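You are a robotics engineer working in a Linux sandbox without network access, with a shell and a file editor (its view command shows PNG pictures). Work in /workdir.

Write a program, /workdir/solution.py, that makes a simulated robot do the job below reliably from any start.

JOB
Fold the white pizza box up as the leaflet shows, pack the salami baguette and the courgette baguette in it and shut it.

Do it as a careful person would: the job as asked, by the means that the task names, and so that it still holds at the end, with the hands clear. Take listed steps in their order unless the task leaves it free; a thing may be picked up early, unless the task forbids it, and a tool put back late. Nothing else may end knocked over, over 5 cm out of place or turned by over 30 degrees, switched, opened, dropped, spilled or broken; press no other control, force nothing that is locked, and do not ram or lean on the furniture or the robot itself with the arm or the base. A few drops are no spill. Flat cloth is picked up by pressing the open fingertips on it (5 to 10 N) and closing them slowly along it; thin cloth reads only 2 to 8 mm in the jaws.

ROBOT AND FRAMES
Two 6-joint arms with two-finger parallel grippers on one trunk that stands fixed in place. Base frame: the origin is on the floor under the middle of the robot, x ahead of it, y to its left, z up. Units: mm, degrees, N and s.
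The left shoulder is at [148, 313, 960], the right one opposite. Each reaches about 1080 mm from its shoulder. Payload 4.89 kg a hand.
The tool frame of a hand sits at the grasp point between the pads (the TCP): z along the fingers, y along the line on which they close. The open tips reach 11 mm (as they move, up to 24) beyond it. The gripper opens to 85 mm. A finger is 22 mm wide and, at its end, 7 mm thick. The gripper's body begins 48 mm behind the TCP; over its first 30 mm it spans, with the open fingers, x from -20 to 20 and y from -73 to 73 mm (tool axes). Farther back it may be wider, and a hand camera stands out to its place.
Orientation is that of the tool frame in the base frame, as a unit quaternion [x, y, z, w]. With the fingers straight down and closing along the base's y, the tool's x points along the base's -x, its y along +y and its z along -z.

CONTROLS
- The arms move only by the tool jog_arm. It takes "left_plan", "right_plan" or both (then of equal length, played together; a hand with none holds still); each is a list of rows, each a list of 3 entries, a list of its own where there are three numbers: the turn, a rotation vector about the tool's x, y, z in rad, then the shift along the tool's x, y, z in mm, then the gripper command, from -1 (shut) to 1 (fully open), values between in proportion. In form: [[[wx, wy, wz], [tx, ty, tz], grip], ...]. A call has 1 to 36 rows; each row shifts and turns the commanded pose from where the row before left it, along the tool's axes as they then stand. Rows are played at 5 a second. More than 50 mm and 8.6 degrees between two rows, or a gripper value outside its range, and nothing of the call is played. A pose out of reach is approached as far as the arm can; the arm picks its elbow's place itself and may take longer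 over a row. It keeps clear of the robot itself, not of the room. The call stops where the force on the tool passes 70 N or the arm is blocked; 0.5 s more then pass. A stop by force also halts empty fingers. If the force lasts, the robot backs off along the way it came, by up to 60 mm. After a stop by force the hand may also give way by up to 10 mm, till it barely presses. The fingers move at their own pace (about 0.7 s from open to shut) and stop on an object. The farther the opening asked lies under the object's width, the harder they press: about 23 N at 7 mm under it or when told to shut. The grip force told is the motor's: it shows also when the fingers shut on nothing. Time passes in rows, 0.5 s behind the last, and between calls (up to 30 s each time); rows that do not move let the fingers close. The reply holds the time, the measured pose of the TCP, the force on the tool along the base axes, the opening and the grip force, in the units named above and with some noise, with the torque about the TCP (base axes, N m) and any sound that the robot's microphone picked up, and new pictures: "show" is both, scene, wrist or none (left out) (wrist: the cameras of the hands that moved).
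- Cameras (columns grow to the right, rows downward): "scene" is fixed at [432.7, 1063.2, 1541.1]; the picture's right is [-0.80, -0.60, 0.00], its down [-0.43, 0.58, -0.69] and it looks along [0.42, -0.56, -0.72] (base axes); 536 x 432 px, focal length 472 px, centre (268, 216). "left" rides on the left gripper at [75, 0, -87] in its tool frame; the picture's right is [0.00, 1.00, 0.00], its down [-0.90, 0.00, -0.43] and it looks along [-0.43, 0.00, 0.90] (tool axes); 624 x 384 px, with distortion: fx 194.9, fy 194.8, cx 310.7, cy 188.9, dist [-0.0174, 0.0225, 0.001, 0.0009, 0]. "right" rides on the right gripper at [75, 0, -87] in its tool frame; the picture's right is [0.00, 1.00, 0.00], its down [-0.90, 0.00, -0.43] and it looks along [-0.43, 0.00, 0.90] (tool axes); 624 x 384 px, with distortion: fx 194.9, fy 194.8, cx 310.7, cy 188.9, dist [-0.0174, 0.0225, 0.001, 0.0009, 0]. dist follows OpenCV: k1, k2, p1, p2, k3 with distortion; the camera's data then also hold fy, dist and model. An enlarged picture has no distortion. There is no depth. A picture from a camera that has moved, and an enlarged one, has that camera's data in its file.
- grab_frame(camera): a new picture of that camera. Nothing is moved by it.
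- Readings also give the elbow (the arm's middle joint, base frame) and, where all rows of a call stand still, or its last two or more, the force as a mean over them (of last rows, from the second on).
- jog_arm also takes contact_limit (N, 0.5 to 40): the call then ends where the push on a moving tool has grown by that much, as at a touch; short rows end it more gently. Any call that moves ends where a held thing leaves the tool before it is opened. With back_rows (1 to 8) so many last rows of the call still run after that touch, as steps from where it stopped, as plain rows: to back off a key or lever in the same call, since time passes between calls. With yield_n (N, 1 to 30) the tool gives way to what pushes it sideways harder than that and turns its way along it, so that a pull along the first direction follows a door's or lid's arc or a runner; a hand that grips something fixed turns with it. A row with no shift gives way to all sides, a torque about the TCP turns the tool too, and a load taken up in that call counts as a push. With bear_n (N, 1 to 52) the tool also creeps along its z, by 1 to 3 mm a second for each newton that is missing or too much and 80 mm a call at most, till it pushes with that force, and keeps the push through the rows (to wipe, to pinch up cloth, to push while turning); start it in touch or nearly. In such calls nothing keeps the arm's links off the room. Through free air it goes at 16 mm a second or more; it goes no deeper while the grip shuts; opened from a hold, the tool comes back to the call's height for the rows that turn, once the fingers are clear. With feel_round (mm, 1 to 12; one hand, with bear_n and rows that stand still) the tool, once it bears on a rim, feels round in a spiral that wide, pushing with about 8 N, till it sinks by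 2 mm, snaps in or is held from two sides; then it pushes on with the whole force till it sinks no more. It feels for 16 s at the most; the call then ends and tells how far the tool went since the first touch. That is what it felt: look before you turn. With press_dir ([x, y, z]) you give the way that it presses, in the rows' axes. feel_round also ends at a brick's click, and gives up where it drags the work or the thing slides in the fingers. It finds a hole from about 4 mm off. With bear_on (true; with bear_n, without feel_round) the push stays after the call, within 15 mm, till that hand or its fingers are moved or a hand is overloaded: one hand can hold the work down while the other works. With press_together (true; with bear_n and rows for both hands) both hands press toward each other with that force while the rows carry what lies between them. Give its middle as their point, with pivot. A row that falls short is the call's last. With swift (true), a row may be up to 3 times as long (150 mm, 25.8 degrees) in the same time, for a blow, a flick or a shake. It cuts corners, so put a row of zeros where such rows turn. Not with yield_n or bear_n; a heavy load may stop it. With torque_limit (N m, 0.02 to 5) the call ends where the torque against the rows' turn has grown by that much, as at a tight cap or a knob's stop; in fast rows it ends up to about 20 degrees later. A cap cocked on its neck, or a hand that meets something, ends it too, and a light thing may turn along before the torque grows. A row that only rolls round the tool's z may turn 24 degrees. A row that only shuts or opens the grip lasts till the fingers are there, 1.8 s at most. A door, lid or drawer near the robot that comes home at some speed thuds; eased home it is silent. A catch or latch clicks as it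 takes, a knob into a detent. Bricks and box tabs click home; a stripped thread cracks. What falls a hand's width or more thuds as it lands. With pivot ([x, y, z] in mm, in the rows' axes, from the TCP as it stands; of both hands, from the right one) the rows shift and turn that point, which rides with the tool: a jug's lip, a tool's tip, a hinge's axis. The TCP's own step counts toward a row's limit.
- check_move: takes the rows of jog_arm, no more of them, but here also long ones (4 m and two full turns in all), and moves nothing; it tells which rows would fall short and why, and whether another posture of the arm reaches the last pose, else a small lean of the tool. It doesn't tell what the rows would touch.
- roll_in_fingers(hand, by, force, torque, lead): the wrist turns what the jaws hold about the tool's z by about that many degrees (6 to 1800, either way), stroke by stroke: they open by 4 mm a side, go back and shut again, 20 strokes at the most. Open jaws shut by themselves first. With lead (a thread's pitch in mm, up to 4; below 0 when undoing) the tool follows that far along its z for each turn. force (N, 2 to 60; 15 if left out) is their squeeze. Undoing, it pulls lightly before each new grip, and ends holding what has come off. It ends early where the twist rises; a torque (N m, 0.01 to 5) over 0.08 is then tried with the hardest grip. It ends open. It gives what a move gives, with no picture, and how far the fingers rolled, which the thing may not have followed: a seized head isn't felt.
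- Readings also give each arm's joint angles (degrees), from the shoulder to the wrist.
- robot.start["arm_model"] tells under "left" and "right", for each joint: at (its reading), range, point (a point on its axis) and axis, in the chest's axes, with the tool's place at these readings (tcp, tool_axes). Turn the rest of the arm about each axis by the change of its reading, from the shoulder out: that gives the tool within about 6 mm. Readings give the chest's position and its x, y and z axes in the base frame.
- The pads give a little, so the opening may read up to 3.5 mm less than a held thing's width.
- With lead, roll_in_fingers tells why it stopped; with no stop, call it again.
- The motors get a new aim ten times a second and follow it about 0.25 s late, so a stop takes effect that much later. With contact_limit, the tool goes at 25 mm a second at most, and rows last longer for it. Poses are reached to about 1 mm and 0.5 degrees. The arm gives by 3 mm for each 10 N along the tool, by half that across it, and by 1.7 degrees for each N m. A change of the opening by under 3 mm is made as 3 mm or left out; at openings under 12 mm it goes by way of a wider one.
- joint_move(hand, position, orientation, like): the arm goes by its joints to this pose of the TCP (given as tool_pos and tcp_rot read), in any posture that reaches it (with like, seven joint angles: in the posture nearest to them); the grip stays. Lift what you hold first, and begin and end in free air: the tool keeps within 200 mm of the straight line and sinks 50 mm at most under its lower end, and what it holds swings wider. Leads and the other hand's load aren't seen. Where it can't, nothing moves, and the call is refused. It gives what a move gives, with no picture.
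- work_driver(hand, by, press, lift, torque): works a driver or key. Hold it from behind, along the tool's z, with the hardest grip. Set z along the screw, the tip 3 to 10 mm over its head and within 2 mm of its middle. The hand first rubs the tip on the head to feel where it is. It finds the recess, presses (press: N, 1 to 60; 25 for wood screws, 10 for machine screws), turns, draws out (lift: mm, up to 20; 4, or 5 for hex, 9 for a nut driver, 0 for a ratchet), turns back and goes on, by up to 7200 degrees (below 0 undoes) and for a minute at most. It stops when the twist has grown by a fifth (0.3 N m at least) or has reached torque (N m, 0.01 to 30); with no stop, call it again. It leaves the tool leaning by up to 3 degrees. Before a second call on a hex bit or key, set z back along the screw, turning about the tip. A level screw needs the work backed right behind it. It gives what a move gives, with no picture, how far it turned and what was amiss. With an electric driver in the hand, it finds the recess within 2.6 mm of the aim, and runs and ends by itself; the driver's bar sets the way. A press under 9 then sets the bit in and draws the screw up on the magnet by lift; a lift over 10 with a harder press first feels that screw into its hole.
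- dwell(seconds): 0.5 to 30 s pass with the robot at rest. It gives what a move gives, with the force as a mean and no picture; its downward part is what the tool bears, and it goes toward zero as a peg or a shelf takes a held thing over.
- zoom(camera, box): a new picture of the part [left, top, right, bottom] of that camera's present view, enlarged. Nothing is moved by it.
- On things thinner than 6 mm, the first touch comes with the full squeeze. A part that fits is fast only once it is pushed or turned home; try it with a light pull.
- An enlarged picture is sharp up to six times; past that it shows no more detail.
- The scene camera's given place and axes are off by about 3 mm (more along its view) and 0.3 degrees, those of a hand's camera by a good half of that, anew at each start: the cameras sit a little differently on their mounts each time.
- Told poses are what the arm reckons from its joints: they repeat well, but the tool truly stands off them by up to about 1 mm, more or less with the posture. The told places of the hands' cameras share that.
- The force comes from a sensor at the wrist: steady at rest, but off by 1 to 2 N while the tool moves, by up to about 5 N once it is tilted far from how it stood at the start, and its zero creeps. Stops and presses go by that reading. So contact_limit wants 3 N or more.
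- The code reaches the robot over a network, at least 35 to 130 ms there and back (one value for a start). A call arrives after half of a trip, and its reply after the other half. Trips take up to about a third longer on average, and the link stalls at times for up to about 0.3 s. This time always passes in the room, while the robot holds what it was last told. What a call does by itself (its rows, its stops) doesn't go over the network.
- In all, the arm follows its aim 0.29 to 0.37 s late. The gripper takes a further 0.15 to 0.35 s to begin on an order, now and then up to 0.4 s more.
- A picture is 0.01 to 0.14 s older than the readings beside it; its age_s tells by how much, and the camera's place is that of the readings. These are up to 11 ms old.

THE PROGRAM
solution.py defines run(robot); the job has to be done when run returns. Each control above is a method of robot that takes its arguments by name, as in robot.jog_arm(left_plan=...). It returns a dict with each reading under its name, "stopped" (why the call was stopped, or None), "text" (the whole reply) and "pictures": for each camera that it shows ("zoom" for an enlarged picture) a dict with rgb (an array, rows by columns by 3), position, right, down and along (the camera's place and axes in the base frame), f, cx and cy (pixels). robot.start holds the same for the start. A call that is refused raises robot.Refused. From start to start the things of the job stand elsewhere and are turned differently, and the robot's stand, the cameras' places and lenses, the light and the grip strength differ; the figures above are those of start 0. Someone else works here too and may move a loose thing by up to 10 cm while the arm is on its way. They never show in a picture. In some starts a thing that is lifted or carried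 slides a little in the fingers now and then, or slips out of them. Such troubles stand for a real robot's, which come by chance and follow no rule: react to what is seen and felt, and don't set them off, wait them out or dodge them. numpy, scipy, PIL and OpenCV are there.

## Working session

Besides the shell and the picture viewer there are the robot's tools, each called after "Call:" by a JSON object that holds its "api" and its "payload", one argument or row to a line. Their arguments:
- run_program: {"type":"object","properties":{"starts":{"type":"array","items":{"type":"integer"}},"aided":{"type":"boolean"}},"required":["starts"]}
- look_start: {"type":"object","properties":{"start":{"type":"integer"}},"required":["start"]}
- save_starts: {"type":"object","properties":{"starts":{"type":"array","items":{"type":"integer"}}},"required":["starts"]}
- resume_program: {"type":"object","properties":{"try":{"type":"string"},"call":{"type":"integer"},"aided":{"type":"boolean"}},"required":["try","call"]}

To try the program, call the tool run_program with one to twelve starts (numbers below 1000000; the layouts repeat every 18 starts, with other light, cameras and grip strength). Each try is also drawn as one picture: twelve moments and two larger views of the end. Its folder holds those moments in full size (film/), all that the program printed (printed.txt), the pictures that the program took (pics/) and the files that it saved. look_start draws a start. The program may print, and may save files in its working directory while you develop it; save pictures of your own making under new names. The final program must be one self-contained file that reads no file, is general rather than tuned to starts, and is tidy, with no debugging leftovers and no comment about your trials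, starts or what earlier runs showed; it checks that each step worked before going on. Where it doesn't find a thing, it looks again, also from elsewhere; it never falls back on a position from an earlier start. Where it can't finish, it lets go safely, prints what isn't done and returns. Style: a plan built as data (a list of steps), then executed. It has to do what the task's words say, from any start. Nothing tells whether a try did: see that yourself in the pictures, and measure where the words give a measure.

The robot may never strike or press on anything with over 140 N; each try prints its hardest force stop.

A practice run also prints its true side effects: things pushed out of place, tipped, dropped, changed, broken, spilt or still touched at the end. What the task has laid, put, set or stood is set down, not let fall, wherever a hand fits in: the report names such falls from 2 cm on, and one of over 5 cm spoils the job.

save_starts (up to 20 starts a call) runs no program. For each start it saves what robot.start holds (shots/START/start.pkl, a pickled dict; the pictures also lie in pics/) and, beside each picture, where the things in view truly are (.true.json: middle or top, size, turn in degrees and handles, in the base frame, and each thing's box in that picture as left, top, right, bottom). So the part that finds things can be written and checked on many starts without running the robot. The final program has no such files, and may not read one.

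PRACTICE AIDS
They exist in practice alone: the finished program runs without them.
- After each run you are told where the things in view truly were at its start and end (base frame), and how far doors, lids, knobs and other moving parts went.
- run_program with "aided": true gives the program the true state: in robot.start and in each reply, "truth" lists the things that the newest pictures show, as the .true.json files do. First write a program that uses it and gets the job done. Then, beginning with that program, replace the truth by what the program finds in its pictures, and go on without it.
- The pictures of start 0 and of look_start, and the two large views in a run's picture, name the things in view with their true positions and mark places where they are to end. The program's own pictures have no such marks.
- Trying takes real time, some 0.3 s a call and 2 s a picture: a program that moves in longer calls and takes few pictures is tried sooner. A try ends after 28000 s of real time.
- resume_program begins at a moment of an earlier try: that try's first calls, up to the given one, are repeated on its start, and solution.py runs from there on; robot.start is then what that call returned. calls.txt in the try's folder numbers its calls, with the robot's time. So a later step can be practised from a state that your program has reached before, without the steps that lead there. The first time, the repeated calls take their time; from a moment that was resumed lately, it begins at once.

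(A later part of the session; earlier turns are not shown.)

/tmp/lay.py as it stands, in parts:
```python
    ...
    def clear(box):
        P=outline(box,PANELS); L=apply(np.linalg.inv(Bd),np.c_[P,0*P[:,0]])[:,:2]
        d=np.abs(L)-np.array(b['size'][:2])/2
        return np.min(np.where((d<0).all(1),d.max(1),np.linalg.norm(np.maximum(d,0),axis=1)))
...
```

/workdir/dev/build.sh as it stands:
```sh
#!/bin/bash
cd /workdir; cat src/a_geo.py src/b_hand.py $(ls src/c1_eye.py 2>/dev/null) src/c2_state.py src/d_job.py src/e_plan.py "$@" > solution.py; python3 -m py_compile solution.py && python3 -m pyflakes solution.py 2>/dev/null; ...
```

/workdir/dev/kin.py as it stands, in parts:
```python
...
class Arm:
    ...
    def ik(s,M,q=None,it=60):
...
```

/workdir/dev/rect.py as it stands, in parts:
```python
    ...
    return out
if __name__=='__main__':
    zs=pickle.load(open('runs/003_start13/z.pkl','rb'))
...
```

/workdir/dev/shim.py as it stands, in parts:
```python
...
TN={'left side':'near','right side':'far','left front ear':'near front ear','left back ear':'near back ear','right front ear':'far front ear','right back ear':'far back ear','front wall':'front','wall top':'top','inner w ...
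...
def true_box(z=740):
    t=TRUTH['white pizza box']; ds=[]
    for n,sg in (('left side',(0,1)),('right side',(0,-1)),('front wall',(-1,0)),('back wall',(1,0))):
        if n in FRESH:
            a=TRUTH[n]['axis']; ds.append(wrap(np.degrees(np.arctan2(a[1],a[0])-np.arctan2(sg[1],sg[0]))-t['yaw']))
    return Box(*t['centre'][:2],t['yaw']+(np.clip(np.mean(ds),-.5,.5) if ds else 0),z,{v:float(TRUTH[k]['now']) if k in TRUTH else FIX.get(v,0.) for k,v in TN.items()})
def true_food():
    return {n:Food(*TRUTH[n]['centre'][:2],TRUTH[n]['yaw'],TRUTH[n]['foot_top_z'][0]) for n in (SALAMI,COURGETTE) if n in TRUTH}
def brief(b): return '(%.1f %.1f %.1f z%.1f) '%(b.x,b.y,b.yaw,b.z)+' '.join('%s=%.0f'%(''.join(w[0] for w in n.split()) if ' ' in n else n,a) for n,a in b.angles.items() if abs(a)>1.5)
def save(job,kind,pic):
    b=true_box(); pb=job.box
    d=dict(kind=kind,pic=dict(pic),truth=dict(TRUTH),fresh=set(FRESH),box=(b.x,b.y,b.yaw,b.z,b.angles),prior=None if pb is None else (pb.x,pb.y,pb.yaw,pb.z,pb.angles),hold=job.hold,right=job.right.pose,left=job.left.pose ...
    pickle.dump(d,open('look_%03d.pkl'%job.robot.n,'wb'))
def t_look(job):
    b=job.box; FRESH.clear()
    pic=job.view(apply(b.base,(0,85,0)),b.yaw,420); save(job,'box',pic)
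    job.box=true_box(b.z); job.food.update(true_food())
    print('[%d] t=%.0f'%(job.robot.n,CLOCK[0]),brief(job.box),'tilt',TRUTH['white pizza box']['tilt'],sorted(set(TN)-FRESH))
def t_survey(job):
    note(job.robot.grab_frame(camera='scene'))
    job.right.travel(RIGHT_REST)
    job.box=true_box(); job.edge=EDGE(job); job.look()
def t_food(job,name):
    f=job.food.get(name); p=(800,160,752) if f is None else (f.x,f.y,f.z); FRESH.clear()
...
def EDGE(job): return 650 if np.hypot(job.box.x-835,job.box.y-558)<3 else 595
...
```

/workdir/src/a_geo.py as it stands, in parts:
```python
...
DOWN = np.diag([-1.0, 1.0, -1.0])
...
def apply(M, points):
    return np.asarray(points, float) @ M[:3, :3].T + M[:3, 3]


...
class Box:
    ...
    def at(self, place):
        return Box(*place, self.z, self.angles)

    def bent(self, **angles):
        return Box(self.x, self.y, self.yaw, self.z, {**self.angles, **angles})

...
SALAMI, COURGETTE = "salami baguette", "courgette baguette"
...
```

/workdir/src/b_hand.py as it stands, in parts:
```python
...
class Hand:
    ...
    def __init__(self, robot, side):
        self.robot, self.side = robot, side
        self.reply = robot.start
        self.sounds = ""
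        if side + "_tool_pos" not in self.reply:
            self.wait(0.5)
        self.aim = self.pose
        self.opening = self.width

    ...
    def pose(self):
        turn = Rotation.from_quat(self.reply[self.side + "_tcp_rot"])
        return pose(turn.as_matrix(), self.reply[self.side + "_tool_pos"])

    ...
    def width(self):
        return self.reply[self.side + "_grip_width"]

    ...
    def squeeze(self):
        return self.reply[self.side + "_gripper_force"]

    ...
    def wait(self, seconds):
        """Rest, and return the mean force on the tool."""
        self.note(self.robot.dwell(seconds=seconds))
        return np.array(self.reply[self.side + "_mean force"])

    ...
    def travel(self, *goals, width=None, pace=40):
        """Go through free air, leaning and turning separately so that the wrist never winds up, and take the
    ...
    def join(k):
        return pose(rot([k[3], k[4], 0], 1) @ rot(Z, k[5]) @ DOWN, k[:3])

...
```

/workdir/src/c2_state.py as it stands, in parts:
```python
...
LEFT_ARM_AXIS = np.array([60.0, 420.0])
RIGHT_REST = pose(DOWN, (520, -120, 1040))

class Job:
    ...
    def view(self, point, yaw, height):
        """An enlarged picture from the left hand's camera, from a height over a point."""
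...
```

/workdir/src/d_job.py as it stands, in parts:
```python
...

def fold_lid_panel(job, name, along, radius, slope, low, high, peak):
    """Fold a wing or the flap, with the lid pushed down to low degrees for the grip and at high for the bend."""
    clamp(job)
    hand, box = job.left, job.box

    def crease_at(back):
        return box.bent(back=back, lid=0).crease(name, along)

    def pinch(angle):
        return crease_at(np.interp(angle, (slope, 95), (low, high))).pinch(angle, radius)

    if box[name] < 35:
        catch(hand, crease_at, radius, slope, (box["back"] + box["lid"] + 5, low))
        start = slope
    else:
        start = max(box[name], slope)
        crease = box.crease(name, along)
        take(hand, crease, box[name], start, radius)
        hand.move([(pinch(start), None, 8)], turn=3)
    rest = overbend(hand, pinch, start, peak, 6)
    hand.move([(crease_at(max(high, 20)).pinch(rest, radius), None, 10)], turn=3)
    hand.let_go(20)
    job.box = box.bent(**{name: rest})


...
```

```bash
cd /workdir && python3 - <<'EOF'
p='dev/shim.py'; s=open(p).read()
s=s.replace('''    job.box=true_box(); job.edge=EDGE(job); job.look()
''','''    job.left.travel(pose(DOWN,(760,480,1073)),width=85); job.left.wait(.5)
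    save(job,'wide',job.robot.grab_frame(camera='left')['pictures']['left'])
    job.box=b=true_box(); job.edge=EDGE(job); job.food.update(true_food())
    for t in (-90,90): save(job,'calib',job.view(apply(b.base,(0,0,0)),b.yaw+t,420))
    job.look()
''')
s=s.replace("for n in (SALAMI,COURGETTE) if n in TRUTH}","for n in (SALAMI,COURGETTE) if n in TRUTH}")
s=s.replace("job.box=true_box(b.z); job.food","job.box=true_box(b.z); job.box.angles.update({v:b[v] for k,v in TN.items() if k not in FRESH}); job.food")
open(p,'w').write(s)
EOF
dev/build.sh dev/shim.py
```

```text
(no output)
```

Call:
{"api": "run_program", "payload": {
  "starts": [17,7,8],
  "aided": true
}}

```text
start 17: the program crashed; ended at 138 s after 61 calls; force stops 0; side effects: snack box inner is still touched; picture: runs/045_start17/film.png
truly, at the start (base frame, mm): white pizza box middle [835.0, 558.0, 741.0], turned 18.0 degrees; salami baguette middle [811.0, 115.0, 763.0], turned -26.0 degrees; white pizza box inside top [834.0, 559.0, 743.0], turned 18.0 degrees; courgette baguette middle [859.0, 194.0, 763.0], turned -34.0 degrees; white pizza box left side middle [725.0, 523.0, 741.0], turned to 0.0 degrees (shut 90.0, open 0.0); white pizza box left back ear middle [688.0, 637.0, 741.0], turned to 0.0 degrees (shut 90.0, open 0.0); red plug middle [806.0, -58.0, 747.0], turned -81.0 degrees; white pizza box left front ear middle [762.0, 406.0, 741.0], turned to -0.0 degrees (shut 90.0, open 0.0); white pizza box left lid wing middle [661.0, 754.0, 741.0], turned to 0.0 degrees (shut 90.0, open 0.0); serving board middle [834.0, 153.0, 746.0], turned -31.0 degrees; white pizza box back wall middle [798.0, 673.0, 741.0], turned to -0.0 degrees (shut 90.0, open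 0.0); yellow plug middle [808.0, -198.0, 747.0], turned -81.0 degrees; white pizza box front wall middle [872.0, 443.0, 741.0], turned to -0.0 degrees (shut 90.0, open 0.0); white pizza box wall top middle [880.0, 417.0, 741.0], turned to -0.0 degrees (shut 90.0, open 0.0); white pizza box lid middle [763.0, 783.0, 741.0], turned to 0.0 degrees (shut 90.0, open 0.0)
truly, at the end (base frame, mm): white pizza box middle [713.0, 528.0, 759.0], turned -29.0 degrees; salami baguette middle [811.0, 115.0, 763.0], turned -26.0 degrees; white pizza box inside top [714.0, 530.0, 761.0], turned -29.0 degrees; courgette baguette middle [859.0, 194.0, 763.0], turned -34.0 degrees; white pizza box inner wall middle [628.0, 375.0, 756.0], turned to 0.3 degrees (shut 90.0, open 0.0); white pizza box wall top middle [641.0, 399.0, 756.0], turned to 0.4 degrees (shut 90.0, open 0.0); white pizza box front wall middle [654.0, 423.0, 757.0], turned to 0.8 degrees (shut 90.0, open 0.0); white pizza box left front ear middle [565.0, 471.0, 763.0], turned to -13.3 degrees (shut 90.0, open 0.0); white pizza box right front ear middle [753.0, 366.0, 776.0], turned to 0.2 degrees (shut 90.0, open 0.0); white pizza box right side middle [812.0, 472.0, 779.0], turned to 1.1 degrees (shut 90.0, open 0.0); white pizza box right back ear middle [871.0, 578.0, 782.0], turned to 0.1 degrees (shut 90.0, open 0.0); white pizza box left side middle [630.0, 574.0, 767.0], turned to 87.9 degrees (shut 90.0, open 0.0); white pizza box back wall middle [772.0, 634.0, 762.0], turned to -0.4 degrees (shut 90.0, open 0.0); white pizza box right lid wing middle [921.0, 686.0, 782.0], turned to 0.2 degrees (shut 90.0, open 0.0); white pizza box left back ear middle [683.0, 682.0, 768.0], turned to -13.4 degrees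 (shut 90.0, open 0.0); white pizza box lid middle [828.0, 735.0, 764.0], turned to 0.1 degrees (shut 90.0, open 0.0)
truly, parts that move: white pizza box left side turns from 90 (shut) to 0 (open) degrees: 0 at the start, 0 to 147.6 on the way, 87.9 at the end; white pizza box left back ear turns from 90 (shut) to 0 (open) degrees: 0 at the start, -27.8 to 0 on the way, -13.4 at the end; white pizza box left front ear turns from 90 (shut) to 0 (open) degrees: -0 at the start, -27.8 to -0 on the way, -13.3 at the end; white pizza box left lid wing turns from 90 (shut) to 0 (open) degrees: 0 at the start, 0 to 0 on the way, 0 at the end; white pizza box back wall turns from 90 (shut) to 0 (open) degrees: -0 at the start, -0.5 to -0 on the way, -0.4 at the end; white pizza box front wall turns from 90 (shut) to 0 (open) degrees: -0 at the start, -0 to 0.8 on the way, 0.8 at the end; white pizza box wall top turns from 90 (shut) to 0 (open) degrees: -0 at the start, -0 to 0.4 on the way, 0.4 at the end; white pizza box lid turns from 90 (shut) to 0 (open) degrees: 0 at the start, 0 to 0.2 on the way, 0.1 at the end
[14] t=22 (835.0 558.0 18.1 z740.0)  tilt 0 ['inner wall', 'lid flap']
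   [17] STOP stopped in row 13 (left hand): the force on the tool changed by as muc
[23] t=42 (744.0 555.0 16.3 z740.1)  tilt 0 ['inner wall', 'left front ear', 'lid flap']
[37] t=90 (743.0 555.0 16.5 z740.1) near=88 nfe=-13 nbe=-13 tilt 0 ['inner wall', 'lid flap']
[49] t=117 (716.0 526.0 -29.9 z740.1) near=88 nfe=-13 nbe=-13 tilt 0 ['inner wall', 'lid flap']
   [55] left hand out of reach, approached as far as the arm can row 10 (row 10: joint 3 at its end (1 is at the shoulder); short by 8.0 mm and 4.0 degrees)
Trying to fold the far side up: the left hand fell short of its goal.
   [58] left hand out of reach, approached as far as the arm can row 1 (row 1: joint 3 at its end (1 is at the shoulder); short by 10.0 mm and 0.0 degrees)
Stopped: the left hand fell short of its goal. Not done: fold the far side up; fold the far front ear in; fold the far back ear in; fold the near back ear in; fold the near front ear in; crease the inner wall; fold the front wall up and roll it over into its slots; raise the back wall and the lid; fold the near wing; fold the far wing; fold the flap; press the near wing square; press the far wing square; pack the salami baguette; pack the courgette baguette; shut the lid.
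   [61] left hand out of reach, approached as far as the arm can row 1 (row 1: joint 3 at its end (1 is at the shoulder); short by 10.0 mm and 0.0 degrees)
Traceback (most recent call last):
  File "solution.py", line 960, in run
    def run(robot): _run(Spy(robot))
                    ~~~~^^^^^^^^^^^^
  File "solution.py", line 906, in run
    job.let_go()
    ~~~~~~~~~~^^
  File "solution.py", line 394, in let_go
    hand.let_go(max(hand.width + 8, 24), 50)
    ~~~~~~~~~~~^^^^^^^^^^^^^^^^^^^^^^^^^^^^^
  File "solution.py", line 356, in let_go
    self.move([(backed(self.aim, back), None, 15)])
    ~~~~~~~~~^^^^^^^^^^^^^^^^^^^^^^^^^^^^^^^^^^^^^^
  File "solution.py", line 300, in move
    raise Trouble(f"the {self.side} hand fell short of its goal")
<run_path>.Trouble: the left hand fell short of its goal

start 7: the program ran to its end; ended at 889 s after 375 calls; force stops 0; side effects: none; picture: runs/045_start7/film.png
truly, at the start (base frame, mm): white pizza box middle [758.0, 537.0, 741.0], turned 14.0 degrees; salami baguette middle [823.0, 193.0, 763.0], turned 89.0 degrees; white pizza box inside top [757.0, 539.0, 743.0], turned 14.0 degrees; courgette baguette middle [732.0, 203.0, 763.0], turned 81.0 degrees; red plug middle [756.0, -8.0, 747.0], turned -81.0 degrees; white pizza box left back ear middle [616.0, 625.0, 741.0], turned to 0.0 degrees (shut 90.0, open 0.0); white pizza box left lid wing middle [596.0, 743.0, 741.0], turned to 0.0 degrees (shut 90.0, open 0.0); yellow plug middle [758.0, -148.0, 747.0], turned -81.0 degrees; serving board middle [778.0, 198.0, 746.0], turned 84.0 degrees; white pizza box left side middle [645.0, 509.0, 741.0], turned to 0.0 degrees (shut 90.0, open 0.0); white pizza box back wall middle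 [728.0, 654.0, 741.0], turned to -0.0 degrees (shut 90.0, open 0.0); white pizza box lid middle [699.0, 766.0, 741.0], turned to 0.0 degrees (shut 90.0, open 0.0); white pizza box lid flap middle [672.0, 874.0, 741.0], turned to 0.0 degrees (shut 90.0, open 0.0); white pizza box left front ear middle [676.0, 390.0, 741.0], turned to -0.0 degrees (shut 90.0, open 0.0)
truly, at the end (base frame, mm): white pizza box middle [711.0, 463.0, 741.0], turned 0.0 degrees; salami baguette middle [747.0, 463.0, 754.0], turned 91.0 degrees; white pizza box inside top [711.0, 465.0, 743.0], turned 0.0 degrees; courgette baguette middle [675.0, 462.0, 754.0], turned 91.0 degrees; white pizza box lid middle [711.0, 470.0, 786.0], turned to 94.5 degrees (shut 90.0, open 0.0); white pizza box right back ear middle [775.0, 557.0, 766.0], turned to 89.4 degrees (shut 90.0, open 0.0); white pizza box back wall middle [711.0, 561.0, 766.0], turned to 87.5 degrees (shut 90.0, open 0.0); white pizza box right lid wing middle [798.0, 468.0, 767.0], turned to 92.5 degrees (shut 90.0, open 0.0); white pizza box right side middle [803.0, 464.0, 766.0], turned to 89.7 degrees (shut 90.0, open 0.0); white pizza box left back ear middle [646.0, 556.0, 765.0], turned to 89.4 degrees (shut 90.0, open 0.0); white pizza box wall top middle [712.0, 370.0, 790.0], turned to 89.1 degrees (shut 90.0, open 0.0); white pizza box left lid wing middle [626.0, 467.0, 767.0], turned to 93.7 degrees (shut 90.0, open 0.0); white pizza box left side middle [620.0, 463.0, 766.0], turned to 89.9 degrees (shut 90.0, open 0.0); white pizza box right front ear middle [774.0, 370.0, 766.0], turned to 89.6 degrees (shut 90.0, open 0.0); white pizza box inner wall middle [712.0, 373.0, 766.0], turned to 90.0 degrees (shut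 90.0, open 0.0); white pizza box lid flap middle [712.0, 378.0, 763.0], turned to 85.2 degrees (shut 90.0, open 0.0)
truly, parts that move: white pizza box left back ear turns from 90 (shut) to 0 (open) degrees: 0 at the start, -27.8 to 151.4 on the way, 89.4 at the end; white pizza box left lid wing turns from 90 (shut) to 0 (open) degrees: 0 at the start, 0 to 158.3 on the way, 93.7 at the end; white pizza box left side turns from 90 (shut) to 0 (open) degrees: 0 at the start, 0 to 147.3 on the way, 89.9 at the end; white pizza box back wall turns from 90 (shut) to 0 (open) degrees: -0 at the start, -1 to 90.5 on the way, 87.5 at the end; white pizza box lid turns from 90 (shut) to 0 (open) degrees: 0 at the start, -3 to 94.5 on the way, 94.5 at the end; white pizza box lid flap turns from 90 (shut) to 0 (open) degrees: 0 at the start, 0 to 116.3 on the way, 85.2 at the end; white pizza box left front ear turns from 90 (shut) to 0 (open) degrees: -0 at the start, -27.3 to 151.9 on the way, 89.6 at the end; white pizza box front wall turns from 90 (shut) to 0 (open) degrees: -0 at the start, -1 to 90.6 on the way, 89.4 at the end
lid wing']
[156] t=399 (662.0 528.0 -29.5 z740.2) near=87 far=88 nfe=90 nbe=90 ffe=91 fbe=91 inner=45 tilt 0 ['inner wall', 'left lid wing', 'lid flap', 'wall top']
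   [159] STOP stopped in row 13 (left hand): the force on the tool changed by as muc
   [182] heard click, click
[201] t=490 (709.0 501.0 -29.4 z740.5) near=90 far=90 nfe=90 nbe=90 ffe=90 fbe=91 front=89 top=93 inner=86 tilt 0 ['left lid wing', 'lid flap']
[213] t=513 (680.0 461.0 18.1 z740.5) near=90 far=90 nfe=90 nbe=90 ffe=90 fbe=91 front=89 top=91 inner=88 tilt 0 ['left lid wing', 'lid flap']
[232] t=555 (681.0 461.0 18.1 z740.5) near=90 far=90 nfe=90 nbe=90 ffe=90 fbe=90 front=89 top=91 inner=88 back=31 nw=21 tilt 0 ['lid', 'lid flap', 'right lid wing']
[248] t=593 (680.0 461.0 18.1 z740.5) near=90 far=90 nfe=90 nbe=90 ffe=90 fbe=90 front=89 top=91 inner=88 back=23 nw=83 tilt 0 ['lid', 'lid flap', 'right lid wing']
[264] t=630 (680.0 461.0 18.1 z740.5) near=90 far=90 nfe=90 nbe=90 ffe=90 fbe=90 front=89 top=91 inner=88 back=18 nw=83 fw=86 tilt 0 ['lid', 'lid flap', 'right lid wing']
[280] t=664 (680.0 461.0 18.1 z740.5) near=90 far=90 nfe=90 nbe=90 ffe=90 fbe=90 front=89 top=91 inner=88 back=10 flap=71 nw=83 fw=86 tilt 0 ['lid', 'lid flap', 'right lid wing']
[296] t=695 (713.0 460.0 0.0 z740.5) near=90 far=90 nfe=90 nbe=90 ffe=90 fbe=90 front=89 top=89 inner=90 back=9 flap=71 nw=83 fw=81 tilt 0 ['left front ear', 'lid flap']
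[305] t=724 (712.0 461.0 0.6 z740.5) near=90 far=90 nfe=90 nbe=90 ffe=90 fbe=90 front=89 top=89 inner=90 back=6 flap=71 nw=95 fw=81 tilt 0 ['left front ear', 'lid flap']
[314] t=754 (712.0 462.0 0.0 z740.5) near=90 far=90 nfe=90 nbe=90 ffe=90 fbe=90 front=89 top=89 inner=90 back=6 lid=-2 flap=71 nw=95 fw=94 tilt 0 ['left front ear', 'lid flap']
grip 49.3 2.8
weight [ 0.37  0.11 -0.37] 49.3 3.2
over [ 0.31 -0.27 -0.61] 49.3 2.5
[335] t=793 (712.0 462.0 0.0 z740.5) near=90 far=90 nfe=90 nbe=90 ffe=90 fbe=90 front=89 top=89 inner=90 back=6 lid=-2 flap=71 nw=95 fw=94 tilt 0 ['left front ear', 'lid flap']
grip 48.6 2.4
weight [ 0.16  0.33 -0.81] 48.6 1.5
over [-0.49 -0.21 -0.66] 48.6 2.3
[357] t=833 (712.0 462.0 0.0 z740.5) near=90 far=90 nfe=90 nbe=90 ffe=90 fbe=90 front=89 top=89 inner=90 back=6 lid=-2 flap=71 nw=95 fw=94 tilt 0 ['left front ear', 'lid flap']
[375] t=889 (711.0 463.0 0.5 z740.5) near=90 far=90 nfe=90 nbe=89 ffe=90 fbe=89 front=89 top=89 inner=90 back=88 lid=94 flap=85 nw=94 fw=92 tilt 0 ['front wall', 'left front ear']
The box is folded, packed and shut.

start 8: the program ran to its end; ended at 877 s after 376 calls; force stops 0; side effects: none; picture: runs/045_start8/film.png
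truly, at the start (base frame, mm): white pizza box middle [741.0, 462.0, 741.0], turned -20.0 degrees; salami baguette middle [900.0, 203.0, 763.0], turned 154.0 degrees; white pizza box inside top [741.0, 464.0, 743.0], turned -20.0 degrees; courgette baguette middle [853.0, 123.0, 763.0], turned 146.0 degrees; red plug middle [756.0, -58.0, 747.0], turned -81.0 degrees; yellow plug middle [758.0, -198.0, 747.0], turned -81.0 degrees; white pizza box left front ear middle [591.0, 386.0, 741.0], turned to -0.0 degrees (shut 90.0, open 0.0); white pizza box left side middle [632.0, 502.0, 741.0], turned to 0.0 degrees (shut 90.0, open 0.0); white pizza box left back ear middle [673.0, 614.0, 741.0], turned to 0.0 degrees (shut 90.0, open 0.0); white pizza box front wall middle [700.0, 349.0, 741.0], turned to -0.0 degrees (shut 90.0, open 0.0); white pizza box wall top middle [691.0, 323.0, 741.0], turned to -0.0 degrees (shut 90.0, open 0.0); white pizza box inner wall middle [681.0, 298.0, 741.0], turned to 0.0 degrees (shut 90.0, open 0.0); serving board middle [877.0, 164.0, 746.0], turned 149.0 degrees; white pizza box back wall middle [782.0, 576.0, 741.0], turned to -0.0 degrees (shut 90.0, open 0.0)
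truly, at the end (base frame, mm): white pizza box middle [710.0, 464.0, 741.0], turned 0.0 degrees; salami baguette middle [746.0, 465.0, 754.0], turned 91.0 degrees; white pizza box inside top [710.0, 466.0, 743.0], turned 0.0 degrees; courgette baguette middle [674.0, 464.0, 754.0], turned 91.0 degrees; white pizza box lid middle [710.0, 471.0, 786.0], turned to 94.5 degrees (shut 90.0, open 0.0); white pizza box right back ear middle [775.0, 558.0, 766.0], turned to 89.4 degrees (shut 90.0, open 0.0); white pizza box back wall middle [710.0, 562.0, 766.0], turned to 87.5 degrees (shut 90.0, open 0.0); white pizza box right lid wing middle [797.0, 469.0, 767.0], turned to 92.8 degrees (shut 90.0, open 0.0); white pizza box right side middle [802.0, 464.0, 766.0], turned to 89.7 degrees (shut 90.0, open 0.0); white pizza box left back ear middle [646.0, 557.0, 765.0], turned to 89.4 degrees (shut 90.0, open 0.0); white pizza box wall top middle [711.0, 370.0, 790.0], turned to 88.8 degrees (shut 90.0, open 0.0); white pizza box left lid wing middle [625.0, 468.0, 767.0], turned to 93.3 degrees (shut 90.0, open 0.0); white pizza box left side middle [619.0, 463.0, 766.0], turned to 90.1 degrees (shut 90.0, open 0.0); white pizza box right front ear middle [773.0, 371.0, 766.0], turned to 89.6 degrees (shut 90.0, open 0.0); white pizza box inner wall middle [711.0, 374.0, 766.0], turned to 90.3 degrees (shut 90.0, open 0.0); white pizza box lid flap middle [711.0, 379.0, 763.0], turned to 85.2 degrees (shut 90.0, open 0.0)
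truly, parts that move: white pizza box left front ear turns from 90 (shut) to 0 (open) degrees: -0 at the start, -24.5 to 152.7 on the way, 89.6 at the end; white pizza box left side turns from 90 (shut) to 0 (open) degrees: 0 at the start, 0 to 146.4 on the way, 90.1 at the end; white pizza box left back ear turns from 90 (shut) to 0 (open) degrees: 0 at the start, -25 to 152.4 on the way, 89.4 at the end; white pizza box front wall turns from 90 (shut) to 0 (open) degrees: -0 at the start, -0.3 to 90.5 on the way, 89.4 at the end; white pizza box wall top turns from 90 (shut) to 0 (open) degrees: -0 at the start, -0.4 to 94.9 on the way, 88.8 at the end; white pizza box inner wall turns from 90 (shut) to 0 (open) degrees: 0 at the start, -0.6 to 128.6 on the way, 90.3 at the end; white pizza box back wall turns from 90 (shut) to 0 (open) degrees: -0 at the start, -1.3 to 90.5 on the way, 87.5 at the end; white pizza box right side turns from 90 (shut) to 0 (open) degrees: 0 at the start, 0 to 146.5 on the way, 89.7 at the end
be=91 ffe=91 fbe=91 tilt 0 ['left lid wing', 'lid flap']
[157] t=394 (661.0 526.0 -29.9 z740.4) near=87 far=87 nfe=91 nbe=91 ffe=91 fbe=91 inner=45 tilt 0 ['inner wall', 'left lid wing', 'lid flap', 'wall top']
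   [160] STOP stopped in row 13 (left hand): the force on the tool changed by as muc
   [182] heard click, click
[203] t=484 (707.0 499.0 -29.9 z740.6) near=90 far=90 nfe=90 nbe=91 ffe=90 fbe=91 front=89 top=93 inner=86 tilt 0 ['left lid wing', 'lid flap']
[215] t=507 (680.0 459.0 18.1 z740.6) near=90 far=90 nfe=90 nbe=91 ffe=90 fbe=91 front=89 top=91 inner=88 tilt 0 ['left lid wing', 'lid flap']
[234] t=548 (681.0 459.0 17.5 z740.6) near=90 far=90 nfe=90 nbe=91 ffe=90 fbe=91 front=89 top=91 inner=88 back=31 nw=21 tilt 0 ['lid flap', 'right lid wing']
[250] t=585 (681.0 459.0 18.1 z740.6) near=90 far=90 nfe=90 nbe=91 ffe=90 fbe=91 front=89 top=91 inner=88 back=23 nw=83 tilt 0 ['lid flap', 'right lid wing']
[266] t=622 (681.0 459.0 18.1 z740.6) near=90 far=90 nfe=90 nbe=91 ffe=90 fbe=91 front=89 top=91 inner=88 back=19 nw=83 fw=81 tilt 0 ['lid flap']
[282] t=656 (681.0 459.0 18.1 z740.6) near=90 far=90 nfe=90 nbe=91 ffe=90 fbe=91 front=89 top=91 inner=88 back=10 flap=71 nw=83 fw=81 tilt 0 ['lid flap', 'right lid wing']
[298] t=686 (712.0 460.0 0.0 z740.6) near=90 far=90 nfe=90 nbe=91 ffe=90 fbe=91 front=89 top=89 inner=90 back=9 flap=71 nw=83 fw=81 tilt 0 ['left front ear', 'lid flap']
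[307] t=716 (712.0 461.0 0.6 z740.6) near=90 far=90 nfe=90 nbe=91 ffe=90 fbe=90 front=89 top=89 inner=90 back=6 flap=71 nw=94 fw=81 tilt 0 ['left front ear', 'lid flap']
[316] t=745 (711.0 463.0 0.0 z740.6) near=90 far=90 nfe=90 nbe=91 ffe=90 fbe=90 front=89 top=89 inner=90 back=6 lid=-2 flap=71 nw=94 fw=94 tilt 0 ['left front ear', 'lid flap']
grip 49.1 2.5
weight [ 0.03 -0.26 -1.27] 49.1 2.6
over [-0.36 -0.33 -0.67] 49.1 2.8
[337] t=782 (711.0 463.0 0.0 z740.6) near=90 far=90 nfe=90 nbe=91 ffe=90 fbe=90 front=89 top=89 inner=90 back=6 lid=-2 flap=71 nw=94 fw=94 tilt 0 ['left front ear', 'lid flap']
grip 49.1 3.1
weight [ 0.31 -0.03 -0.64] 49.1 2.9
over [ 0.15 -0.29 -0.84] 49.1 2.6
[358] t=821 (711.0 463.0 0.0 z740.6) near=90 far=90 nfe=90 nbe=91 ffe=90 fbe=90 front=89 top=89 inner=90 back=6 lid=-2 flap=71 nw=94 fw=94 tilt 0 ['left front ear', 'lid flap']
[376] t=877 (710.0 464.0 0.0 z740.6) near=90 far=90 nfe=90 nbe=89 ffe=90 fbe=89 front=89 top=89 inner=90 back=88 lid=94 flap=85 nw=93 fw=93 tilt 0 ['front wall', 'left front ear']
The box is folded, packed and shut.
```

```bash
cd /workdir && cat > dev/mock.py <<'EOF'
"""kinematic dry run of the plan: reach, link heights, arm gap"""
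import sys,io,contextlib
K={}; exec(open('/workdir/dev/kin.py').read(),K)
import numpy as np
from scipy.spatial.transform import Rotation
def load():
    G={}
    src=''.join(open('/workdir/src/'+f).read() for f in ('a_geo.py','b_hand.py','c2_state.py','d_job.py','e_plan.py'))
    exec(src,G); return G
class Robot:
    class Refused(Exception): pass
    def __init__(s):
        s.arm={'left':K['L'],'right':K['R']}; s.q={h:a.at.copy() for h,a in s.arm.items()}
        s.M={h:a.M.copy() for h,a in s.arm.items()}; s.w={'left':85,'right':85}; s.log=[]; s.start=s.reply(); s.n=0
    def reply(s,**k):
        r={'stopped':None,'heard':'click, click'}
        for h in s.arm:
            r[h+'_tool_pos']=s.M[h][:3,3].tolist(); r[h+'_tcp_rot']=Rotation.from_matrix(s.M[h][:3,:3]).as_quat()
            r[h+'_grip_width']=max(s.w[h],5.5) if s.w[h]>50 or s.w[h]<40 else 49.2; r[h+'_gripper_force']=2.5; r[h+'_mean force']=[0,0,0]
        return {**r,**k}
    def dwell(s,seconds): return s.reply()
    def zoom(s,**k): return {'pictures':{'zoom':None}}
    def jog_arm(s,left_plan=None,right_plan=None,contact_limit=None):
        h='left' if left_plan else 'right'; o='right' if left_plan else 'left'; s.n+=1
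        other=K['caps'](s.arm[o],s.q[o])
        for i,(w,t,g) in enumerate(left_plan or right_plan):
            assert np.linalg.norm(w)<np.radians(8.6) and np.linalg.norm(t)<50
            D=np.eye(4); D[:3,:3]=Rotation.from_rotvec(w).as_matrix(); D[:3,3]=t
            s.M[h]=s.M[h]@D; s.w[h]=(g+1)*42.5
            s.q[h],e=s.arm[h].ik(s.M[h],s.q[h],it=25)
            c=K['caps'](s.arm[h],s.q[h])
            low=min([p[2]-r-740 for n,a,b,r in c[1:] for p in np.linspace(a,b,6) if p[0]+.7*r>s.edge]+[999])
            gap=K['gap'](c[1:],other[1:])[0] if i%3==0 else 999
            s.log.append((h,s.n,e,s.q[h].copy(),low,max(max(a[0],b[0])+r for n,a,b,r in c[1:]),gap))
            if contact_limit==4 and i==10: return s.reply(stopped='stopped in row 11 (left hand): force')
        return s.reply()
def dry(G,edge,place,food,quiet=False):
    r=Robot(); r.edge=edge; job=G['Job'](r); job.edge=edge; job.box=G['Box'](*place,740)
    job.food={n:G['Food'](*f,752) for n,f in zip((G['SALAMI'],G['COURGETTE']),food)}
    def look():
        job.view(G['apply'](job.box.base,(0,85,0)),job.box.yaw,420)
    def food_look(name):
        f=job.food[name]; job.view((f.x,f.y,f.z),0,270); return f
    job.look=look; job.look_at_food=food_look; job.right.travel(G['RIGHT_REST']); look()
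    def rep(tag):
        for h in ('left','right'):
            L=[l for l in r.log if l[0]==h]
            if not L: continue
            Q=np.array([l[3] for l in L]); w=min(L,key=lambda l:abs(l[3][2]))
            print('%-28s %-5s err %4.1f elbow %3d (call %d) J5 %4d..%4d J6 %4d..%4d low %4d xmax %4d gap %3d'%(tag[:28],h,max(l[2] for l in L),abs(w[3][2]),w[1]-L[0][1],Q[:,4].min(),Q[:,4].max(),Q[:,5].min(),Q[:,5].max(),min(l[4] for l in L),max(l[5] for l in L),min(l[6] for l in L)))
        r.log.clear()
    rep('look')
    for st in G['PLAN']:
        if st.station and not G['lies_at'](job,st.station): G['carry'](job,st.station); look(); rep('carry %s'%np.round(job.box.place))
        with contextlib.redirect_stdout(io.StringIO()): st.do(job,*st.args)
        if st.do is G['pack']: job.food[st.args[0]]=G['Food'](job.box.x+36,job.box.y,90,743)
        if st.do is G['fold_lid_panel']: job.box=job.box.bent(back={'near wing':22,'far wing':20,'flap':10}[st.args[0]])
        look(); rep(st.what)
if __name__=='__main__':
    G=load(); print(K['L'].rng.tolist())
    if sys.argv[1]=='17': dry(G,650,(835,558,18),[(811,115,-26),(859,194,-34)])
    else: dry(G,595,(741,462,-20),[(900,203,154),(853,123,146)])
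EOF
time python3 dev/mock.py 17; python3 dev/mock.py 8 | grep -v "look"
```

```text
[[-170.0, 170.0], [-95.0, 112.0], [2.0, 164.0], [-66.0, 273.0], [-170.0, 170.0], [-175.0, 175.0]]
look                         left  err  0.0 elbow  40 (call 0) J5   90..  90 J6  -39..  -8 low  338 xmax  862 gap 560
look                         right err  0.0 elbow  87 (call 0) J5   89..  89 J6   18..  22 low  999 xmax  590 gap 520
bring the blank to the table left  err  0.0 elbow  46 (call 0) J5   90..  90 J6  -11..  -3 low   51 xmax  888 gap 562
fold the near side up        left  err  0.0 elbow  32 (call 4) J5   75..  96 J6  -11..  86 low   25 xmax  955 gap 530
carry [715 525 -30]          left  err  0.0 elbow  52 (call 7) J5   89..  90 J6  -52..  84 low   83 xmax  841 gap 502
fold the far side up         left  err 765.8 elbow   2 (call 0) J5   39.. 135 J6  -69..  78 low -201 xmax 1024 gap  35
fold the far side up         right err  0.0 elbow  38 (call 8) J5   65..  85 J6   22..  89 low  999 xmax  639 gap  43
fold the far front ear in    left  err 455.0 elbow   2 (call 0) J5   35..  93 J6   97.. 175 low  164 xmax  941 gap 110
fold the far front ear in    right err  0.0 elbow  38 (call 0) J5   63..  89 J6   18..  89 low  999 xmax  639 gap 192
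fold the far back ear in     left  err 403.0 elbow   2 (call 0) J5   88..  93 J6   52.. 175 low  166 xmax  971 gap 209
fold the near back ear in    left  err 392.7 elbow   2 (call 0) J5   84..  93 J6   81.. 175 low  194 xmax  935 gap 113
fold the near front ear in   left  err 361.8 elbow   2 (call 0) J5   78..  93 J6   71.. 175 low  260 xmax  920 gap 111
crease the inner wall        left  err 435.0 elbow   2 (call 0) J5   30..  93 J6  143.. 175 low  276 xmax  898 gap 171
crease the inner wall        right err  0.0 elbow  38 (call 0) J5   63..  89 J6   18..  89 low  999 xmax  639 gap 406
fold the front wall up and r left  err 419.9 elbow   2 (call 0) J5   78..  93 J6  145.. 165 low  158 xmax  952 gap -53
fold the front wall up and r right err  0.0 elbow  16 (call 2) J5   67..  89 J6   -8..  18 low   -5 xmax  685 gap -49
carry [735 460  18]          left  err 335.9 elbow   2 (call 0) J5   86..  93 J6  149.. 175 low  103 xmax  972 gap 333
raise the back wall and the  left  err 530.1 elbow   2 (call 0) J5    5..  96 J6  175.. 175 low  298 xmax  878 gap 104
raise the back wall and the  right err  0.0 elbow  18 (call 1) J5   46..  87 J6  -69..  13 low   45 xmax  786 gap 279
fold the near wing           left  err 650.0 elbow   2 (call 0) J5    5..  87 J6  175.. 175 low  293 xmax  912 gap 121
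fold the far wing            left  err 616.7 elbow   2 (call 0) J5   36..  87 J6  175.. 175 low  145 xmax  967 gap  29
fold the flap                left  err 807.7 elbow   2 (call 0) J5   62.. 133 J6 -175.. 175 low  273 xmax  908 gap 120
carry [768 460   0]          left  err 381.5 elbow   2 (call 0) J5   89..  96 J6 -175..-148 low  144 xmax  971 gap 317
carry [768 460   0]          right err  0.0 elbow  18 (call 0) J5   45..  89 J6  -75..  18 low   45 xmax  806 gap 335
press the near wing square   left  err 381.5 elbow   2 (call 0) J5   89..  97 J6 -175..-175 low  236 xmax  933 gap 336
press the far wing square    left  err 478.7 elbow   2 (call 0) J5   88..  99 J6 -175..-175 low  266 xmax  945 gap 359
pack the salami baguette     left  err 416.3 elbow   2 (call 0) J5   79.. 104 J6 -175..-149 low   98 xmax  970 gap 102
pack the courgette baguette  left  err 398.4 elbow   2 (call 0) J5   84..  98 J6 -175..-155 low  129 xmax  959 gap 184
shut the lid                 left  err 525.9 elbow   2 (call 0) J5   75.. 130 J6 -175..-162 low  111 xmax  978 gap  20
shut the lid                 right err  0.0 elbow  41 (call 1) J5   36..  89 J6  -46..  18 low   19 xmax  760 gap  16
[[-170.0, 170.0], [-95.0, 112.0], [2.0, 164.0], [-66.0, 273.0], [-170.0, 170.0], [-175.0, 175.0]]
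bring the blank to the table left  err  0.0 elbow  58 (call 0) J5   90..  90 J6  -41.. -35 low   51 xmax  848 gap 479
fold the near side up        left  err  0.0 elbow  63 (call 8) J5   43.. 112 J6  -41..  75 low   25 xmax  899 gap 427
carry [660 525 -30]          left  err  0.0 elbow  66 (call 7) J5   89..  90 J6  -53..  46 low   83 xmax  790 gap 487
fold the far side up         left  err 51.7 elbow   2 (call 0) J5   37.. 114 J6  -53..  63 low   25 xmax 1020 gap 149
fold the far side up         right err  0.0 elbow  49 (call 8) J5   67..  85 J6   22..  89 low  999 xmax  591 gap 257
fold the far front ear in    left  err  0.0 elbow  66 (call 9) J5   90..  90 J6 -106..  53 low   87 xmax  786 gap 118
fold the far front ear in    right err  0.0 elbow  49 (call 0) J5   65..  89 J6   18..  89 low  999 xmax  591 gap 461
fold the far back ear in     left  err  0.0 elbow  65 (call 0) J5   90..  90 J6 -143..  11 low   87 xmax  874 gap 243
fold the near back ear in    left  err  0.0 elbow  66 (call 9) J5   89..  90 J6 -123..  23 low   87 xmax  786 gap 271
fold the near front ear in   left  err  0.0 elbow  66 (call 9) J5   89..  90 J6 -141..   6 low   88 xmax  786 gap 113
crease the inner wall        left  err  0.0 elbow  66 (call 8) J5   90.. 137 J6  -53.. -22 low   79 xmax  786 gap 205
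crease the inner wall        right err  0.0 elbow  49 (call 0) J5   65..  89 J6   18..  89 low  999 xmax  591 gap 461
fold the front wall up and r left  err  0.0 elbow  56 (call 33) J5   90..  99 J6  -53.. -40 low   50 xmax  834 gap   9
fold the front wall up and r right err  0.0 elbow  34 (call 2) J5   69..  89 J6   -7..  18 low   -7 xmax  638 gap   1
carry [680 460  18]          left  err  0.0 elbow  64 (call 0) J5   90..  90 J6  -49..   9 low   84 xmax  817 gap 401
raise the back wall and the  left  err  0.0 elbow  76 (call 9) J5   36.. 145 J6   -5..  36 low  281 xmax  741 gap 103
raise the back wall and the  right err  0.0 elbow  40 (call 1) J5   47..  87 J6  -67..  13 low   45 xmax  739 gap 254
fold the near wing           left  err  0.0 elbow  68 (call 5) J5   72.. 116 J6   -5.. 103 low   89 xmax  844 gap 179
fold the far wing            left  err  0.0 elbow  11 (call 0) J5   87.. 115 J6   -5..  86 low   67 xmax  945 gap 192
fold the flap                left  err  0.0 elbow  76 (call 10) J5   67.. 120 J6  -44..  -5 low   76 xmax  741 gap 227
carry [713 460   0]          left  err  0.0 elbow  64 (call 7) J5   90..  90 J6  -21..   9 low   84 xmax  802 gap 390
carry [713 460   0]          right err  0.0 elbow  40 (call 0) J5   46..  89 J6  -72..  18 low   45 xmax  751 gap 299
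press the near wing square   left  err  0.0 elbow  64 (call 5) J5   90..  90 J6  -40.. -21 low   72 xmax  802 gap 529
press the far wing square    left  err  0.0 elbow  56 (call 0) J5   90..  90 J6  -33.. -21 low   72 xmax  848 gap 529
pack the salami baguette     left  err  0.0 elbow  36 (call 1) J5   90..  90 J6 -104..   3 low   60 xmax  944 gap 308
pack the courgette baguette  left  err  0.0 elbow  44 (call 1) J5   90..  90 J6 -106..   9 low   60 xmax  897 gap 243
shut the lid                 left  err  0.0 elbow  12 (call 0) J5   53.. 104 J6  -57..  -4 low   68 xmax  802 gap  66
shut the lid                 right err  0.0 elbow  54 (call 1) J5   37..  89 J6  -44..  18 low   19 xmax  713 gap  74
real	0m10.973s
user	0m10.748s
sys	0m0.135s
```

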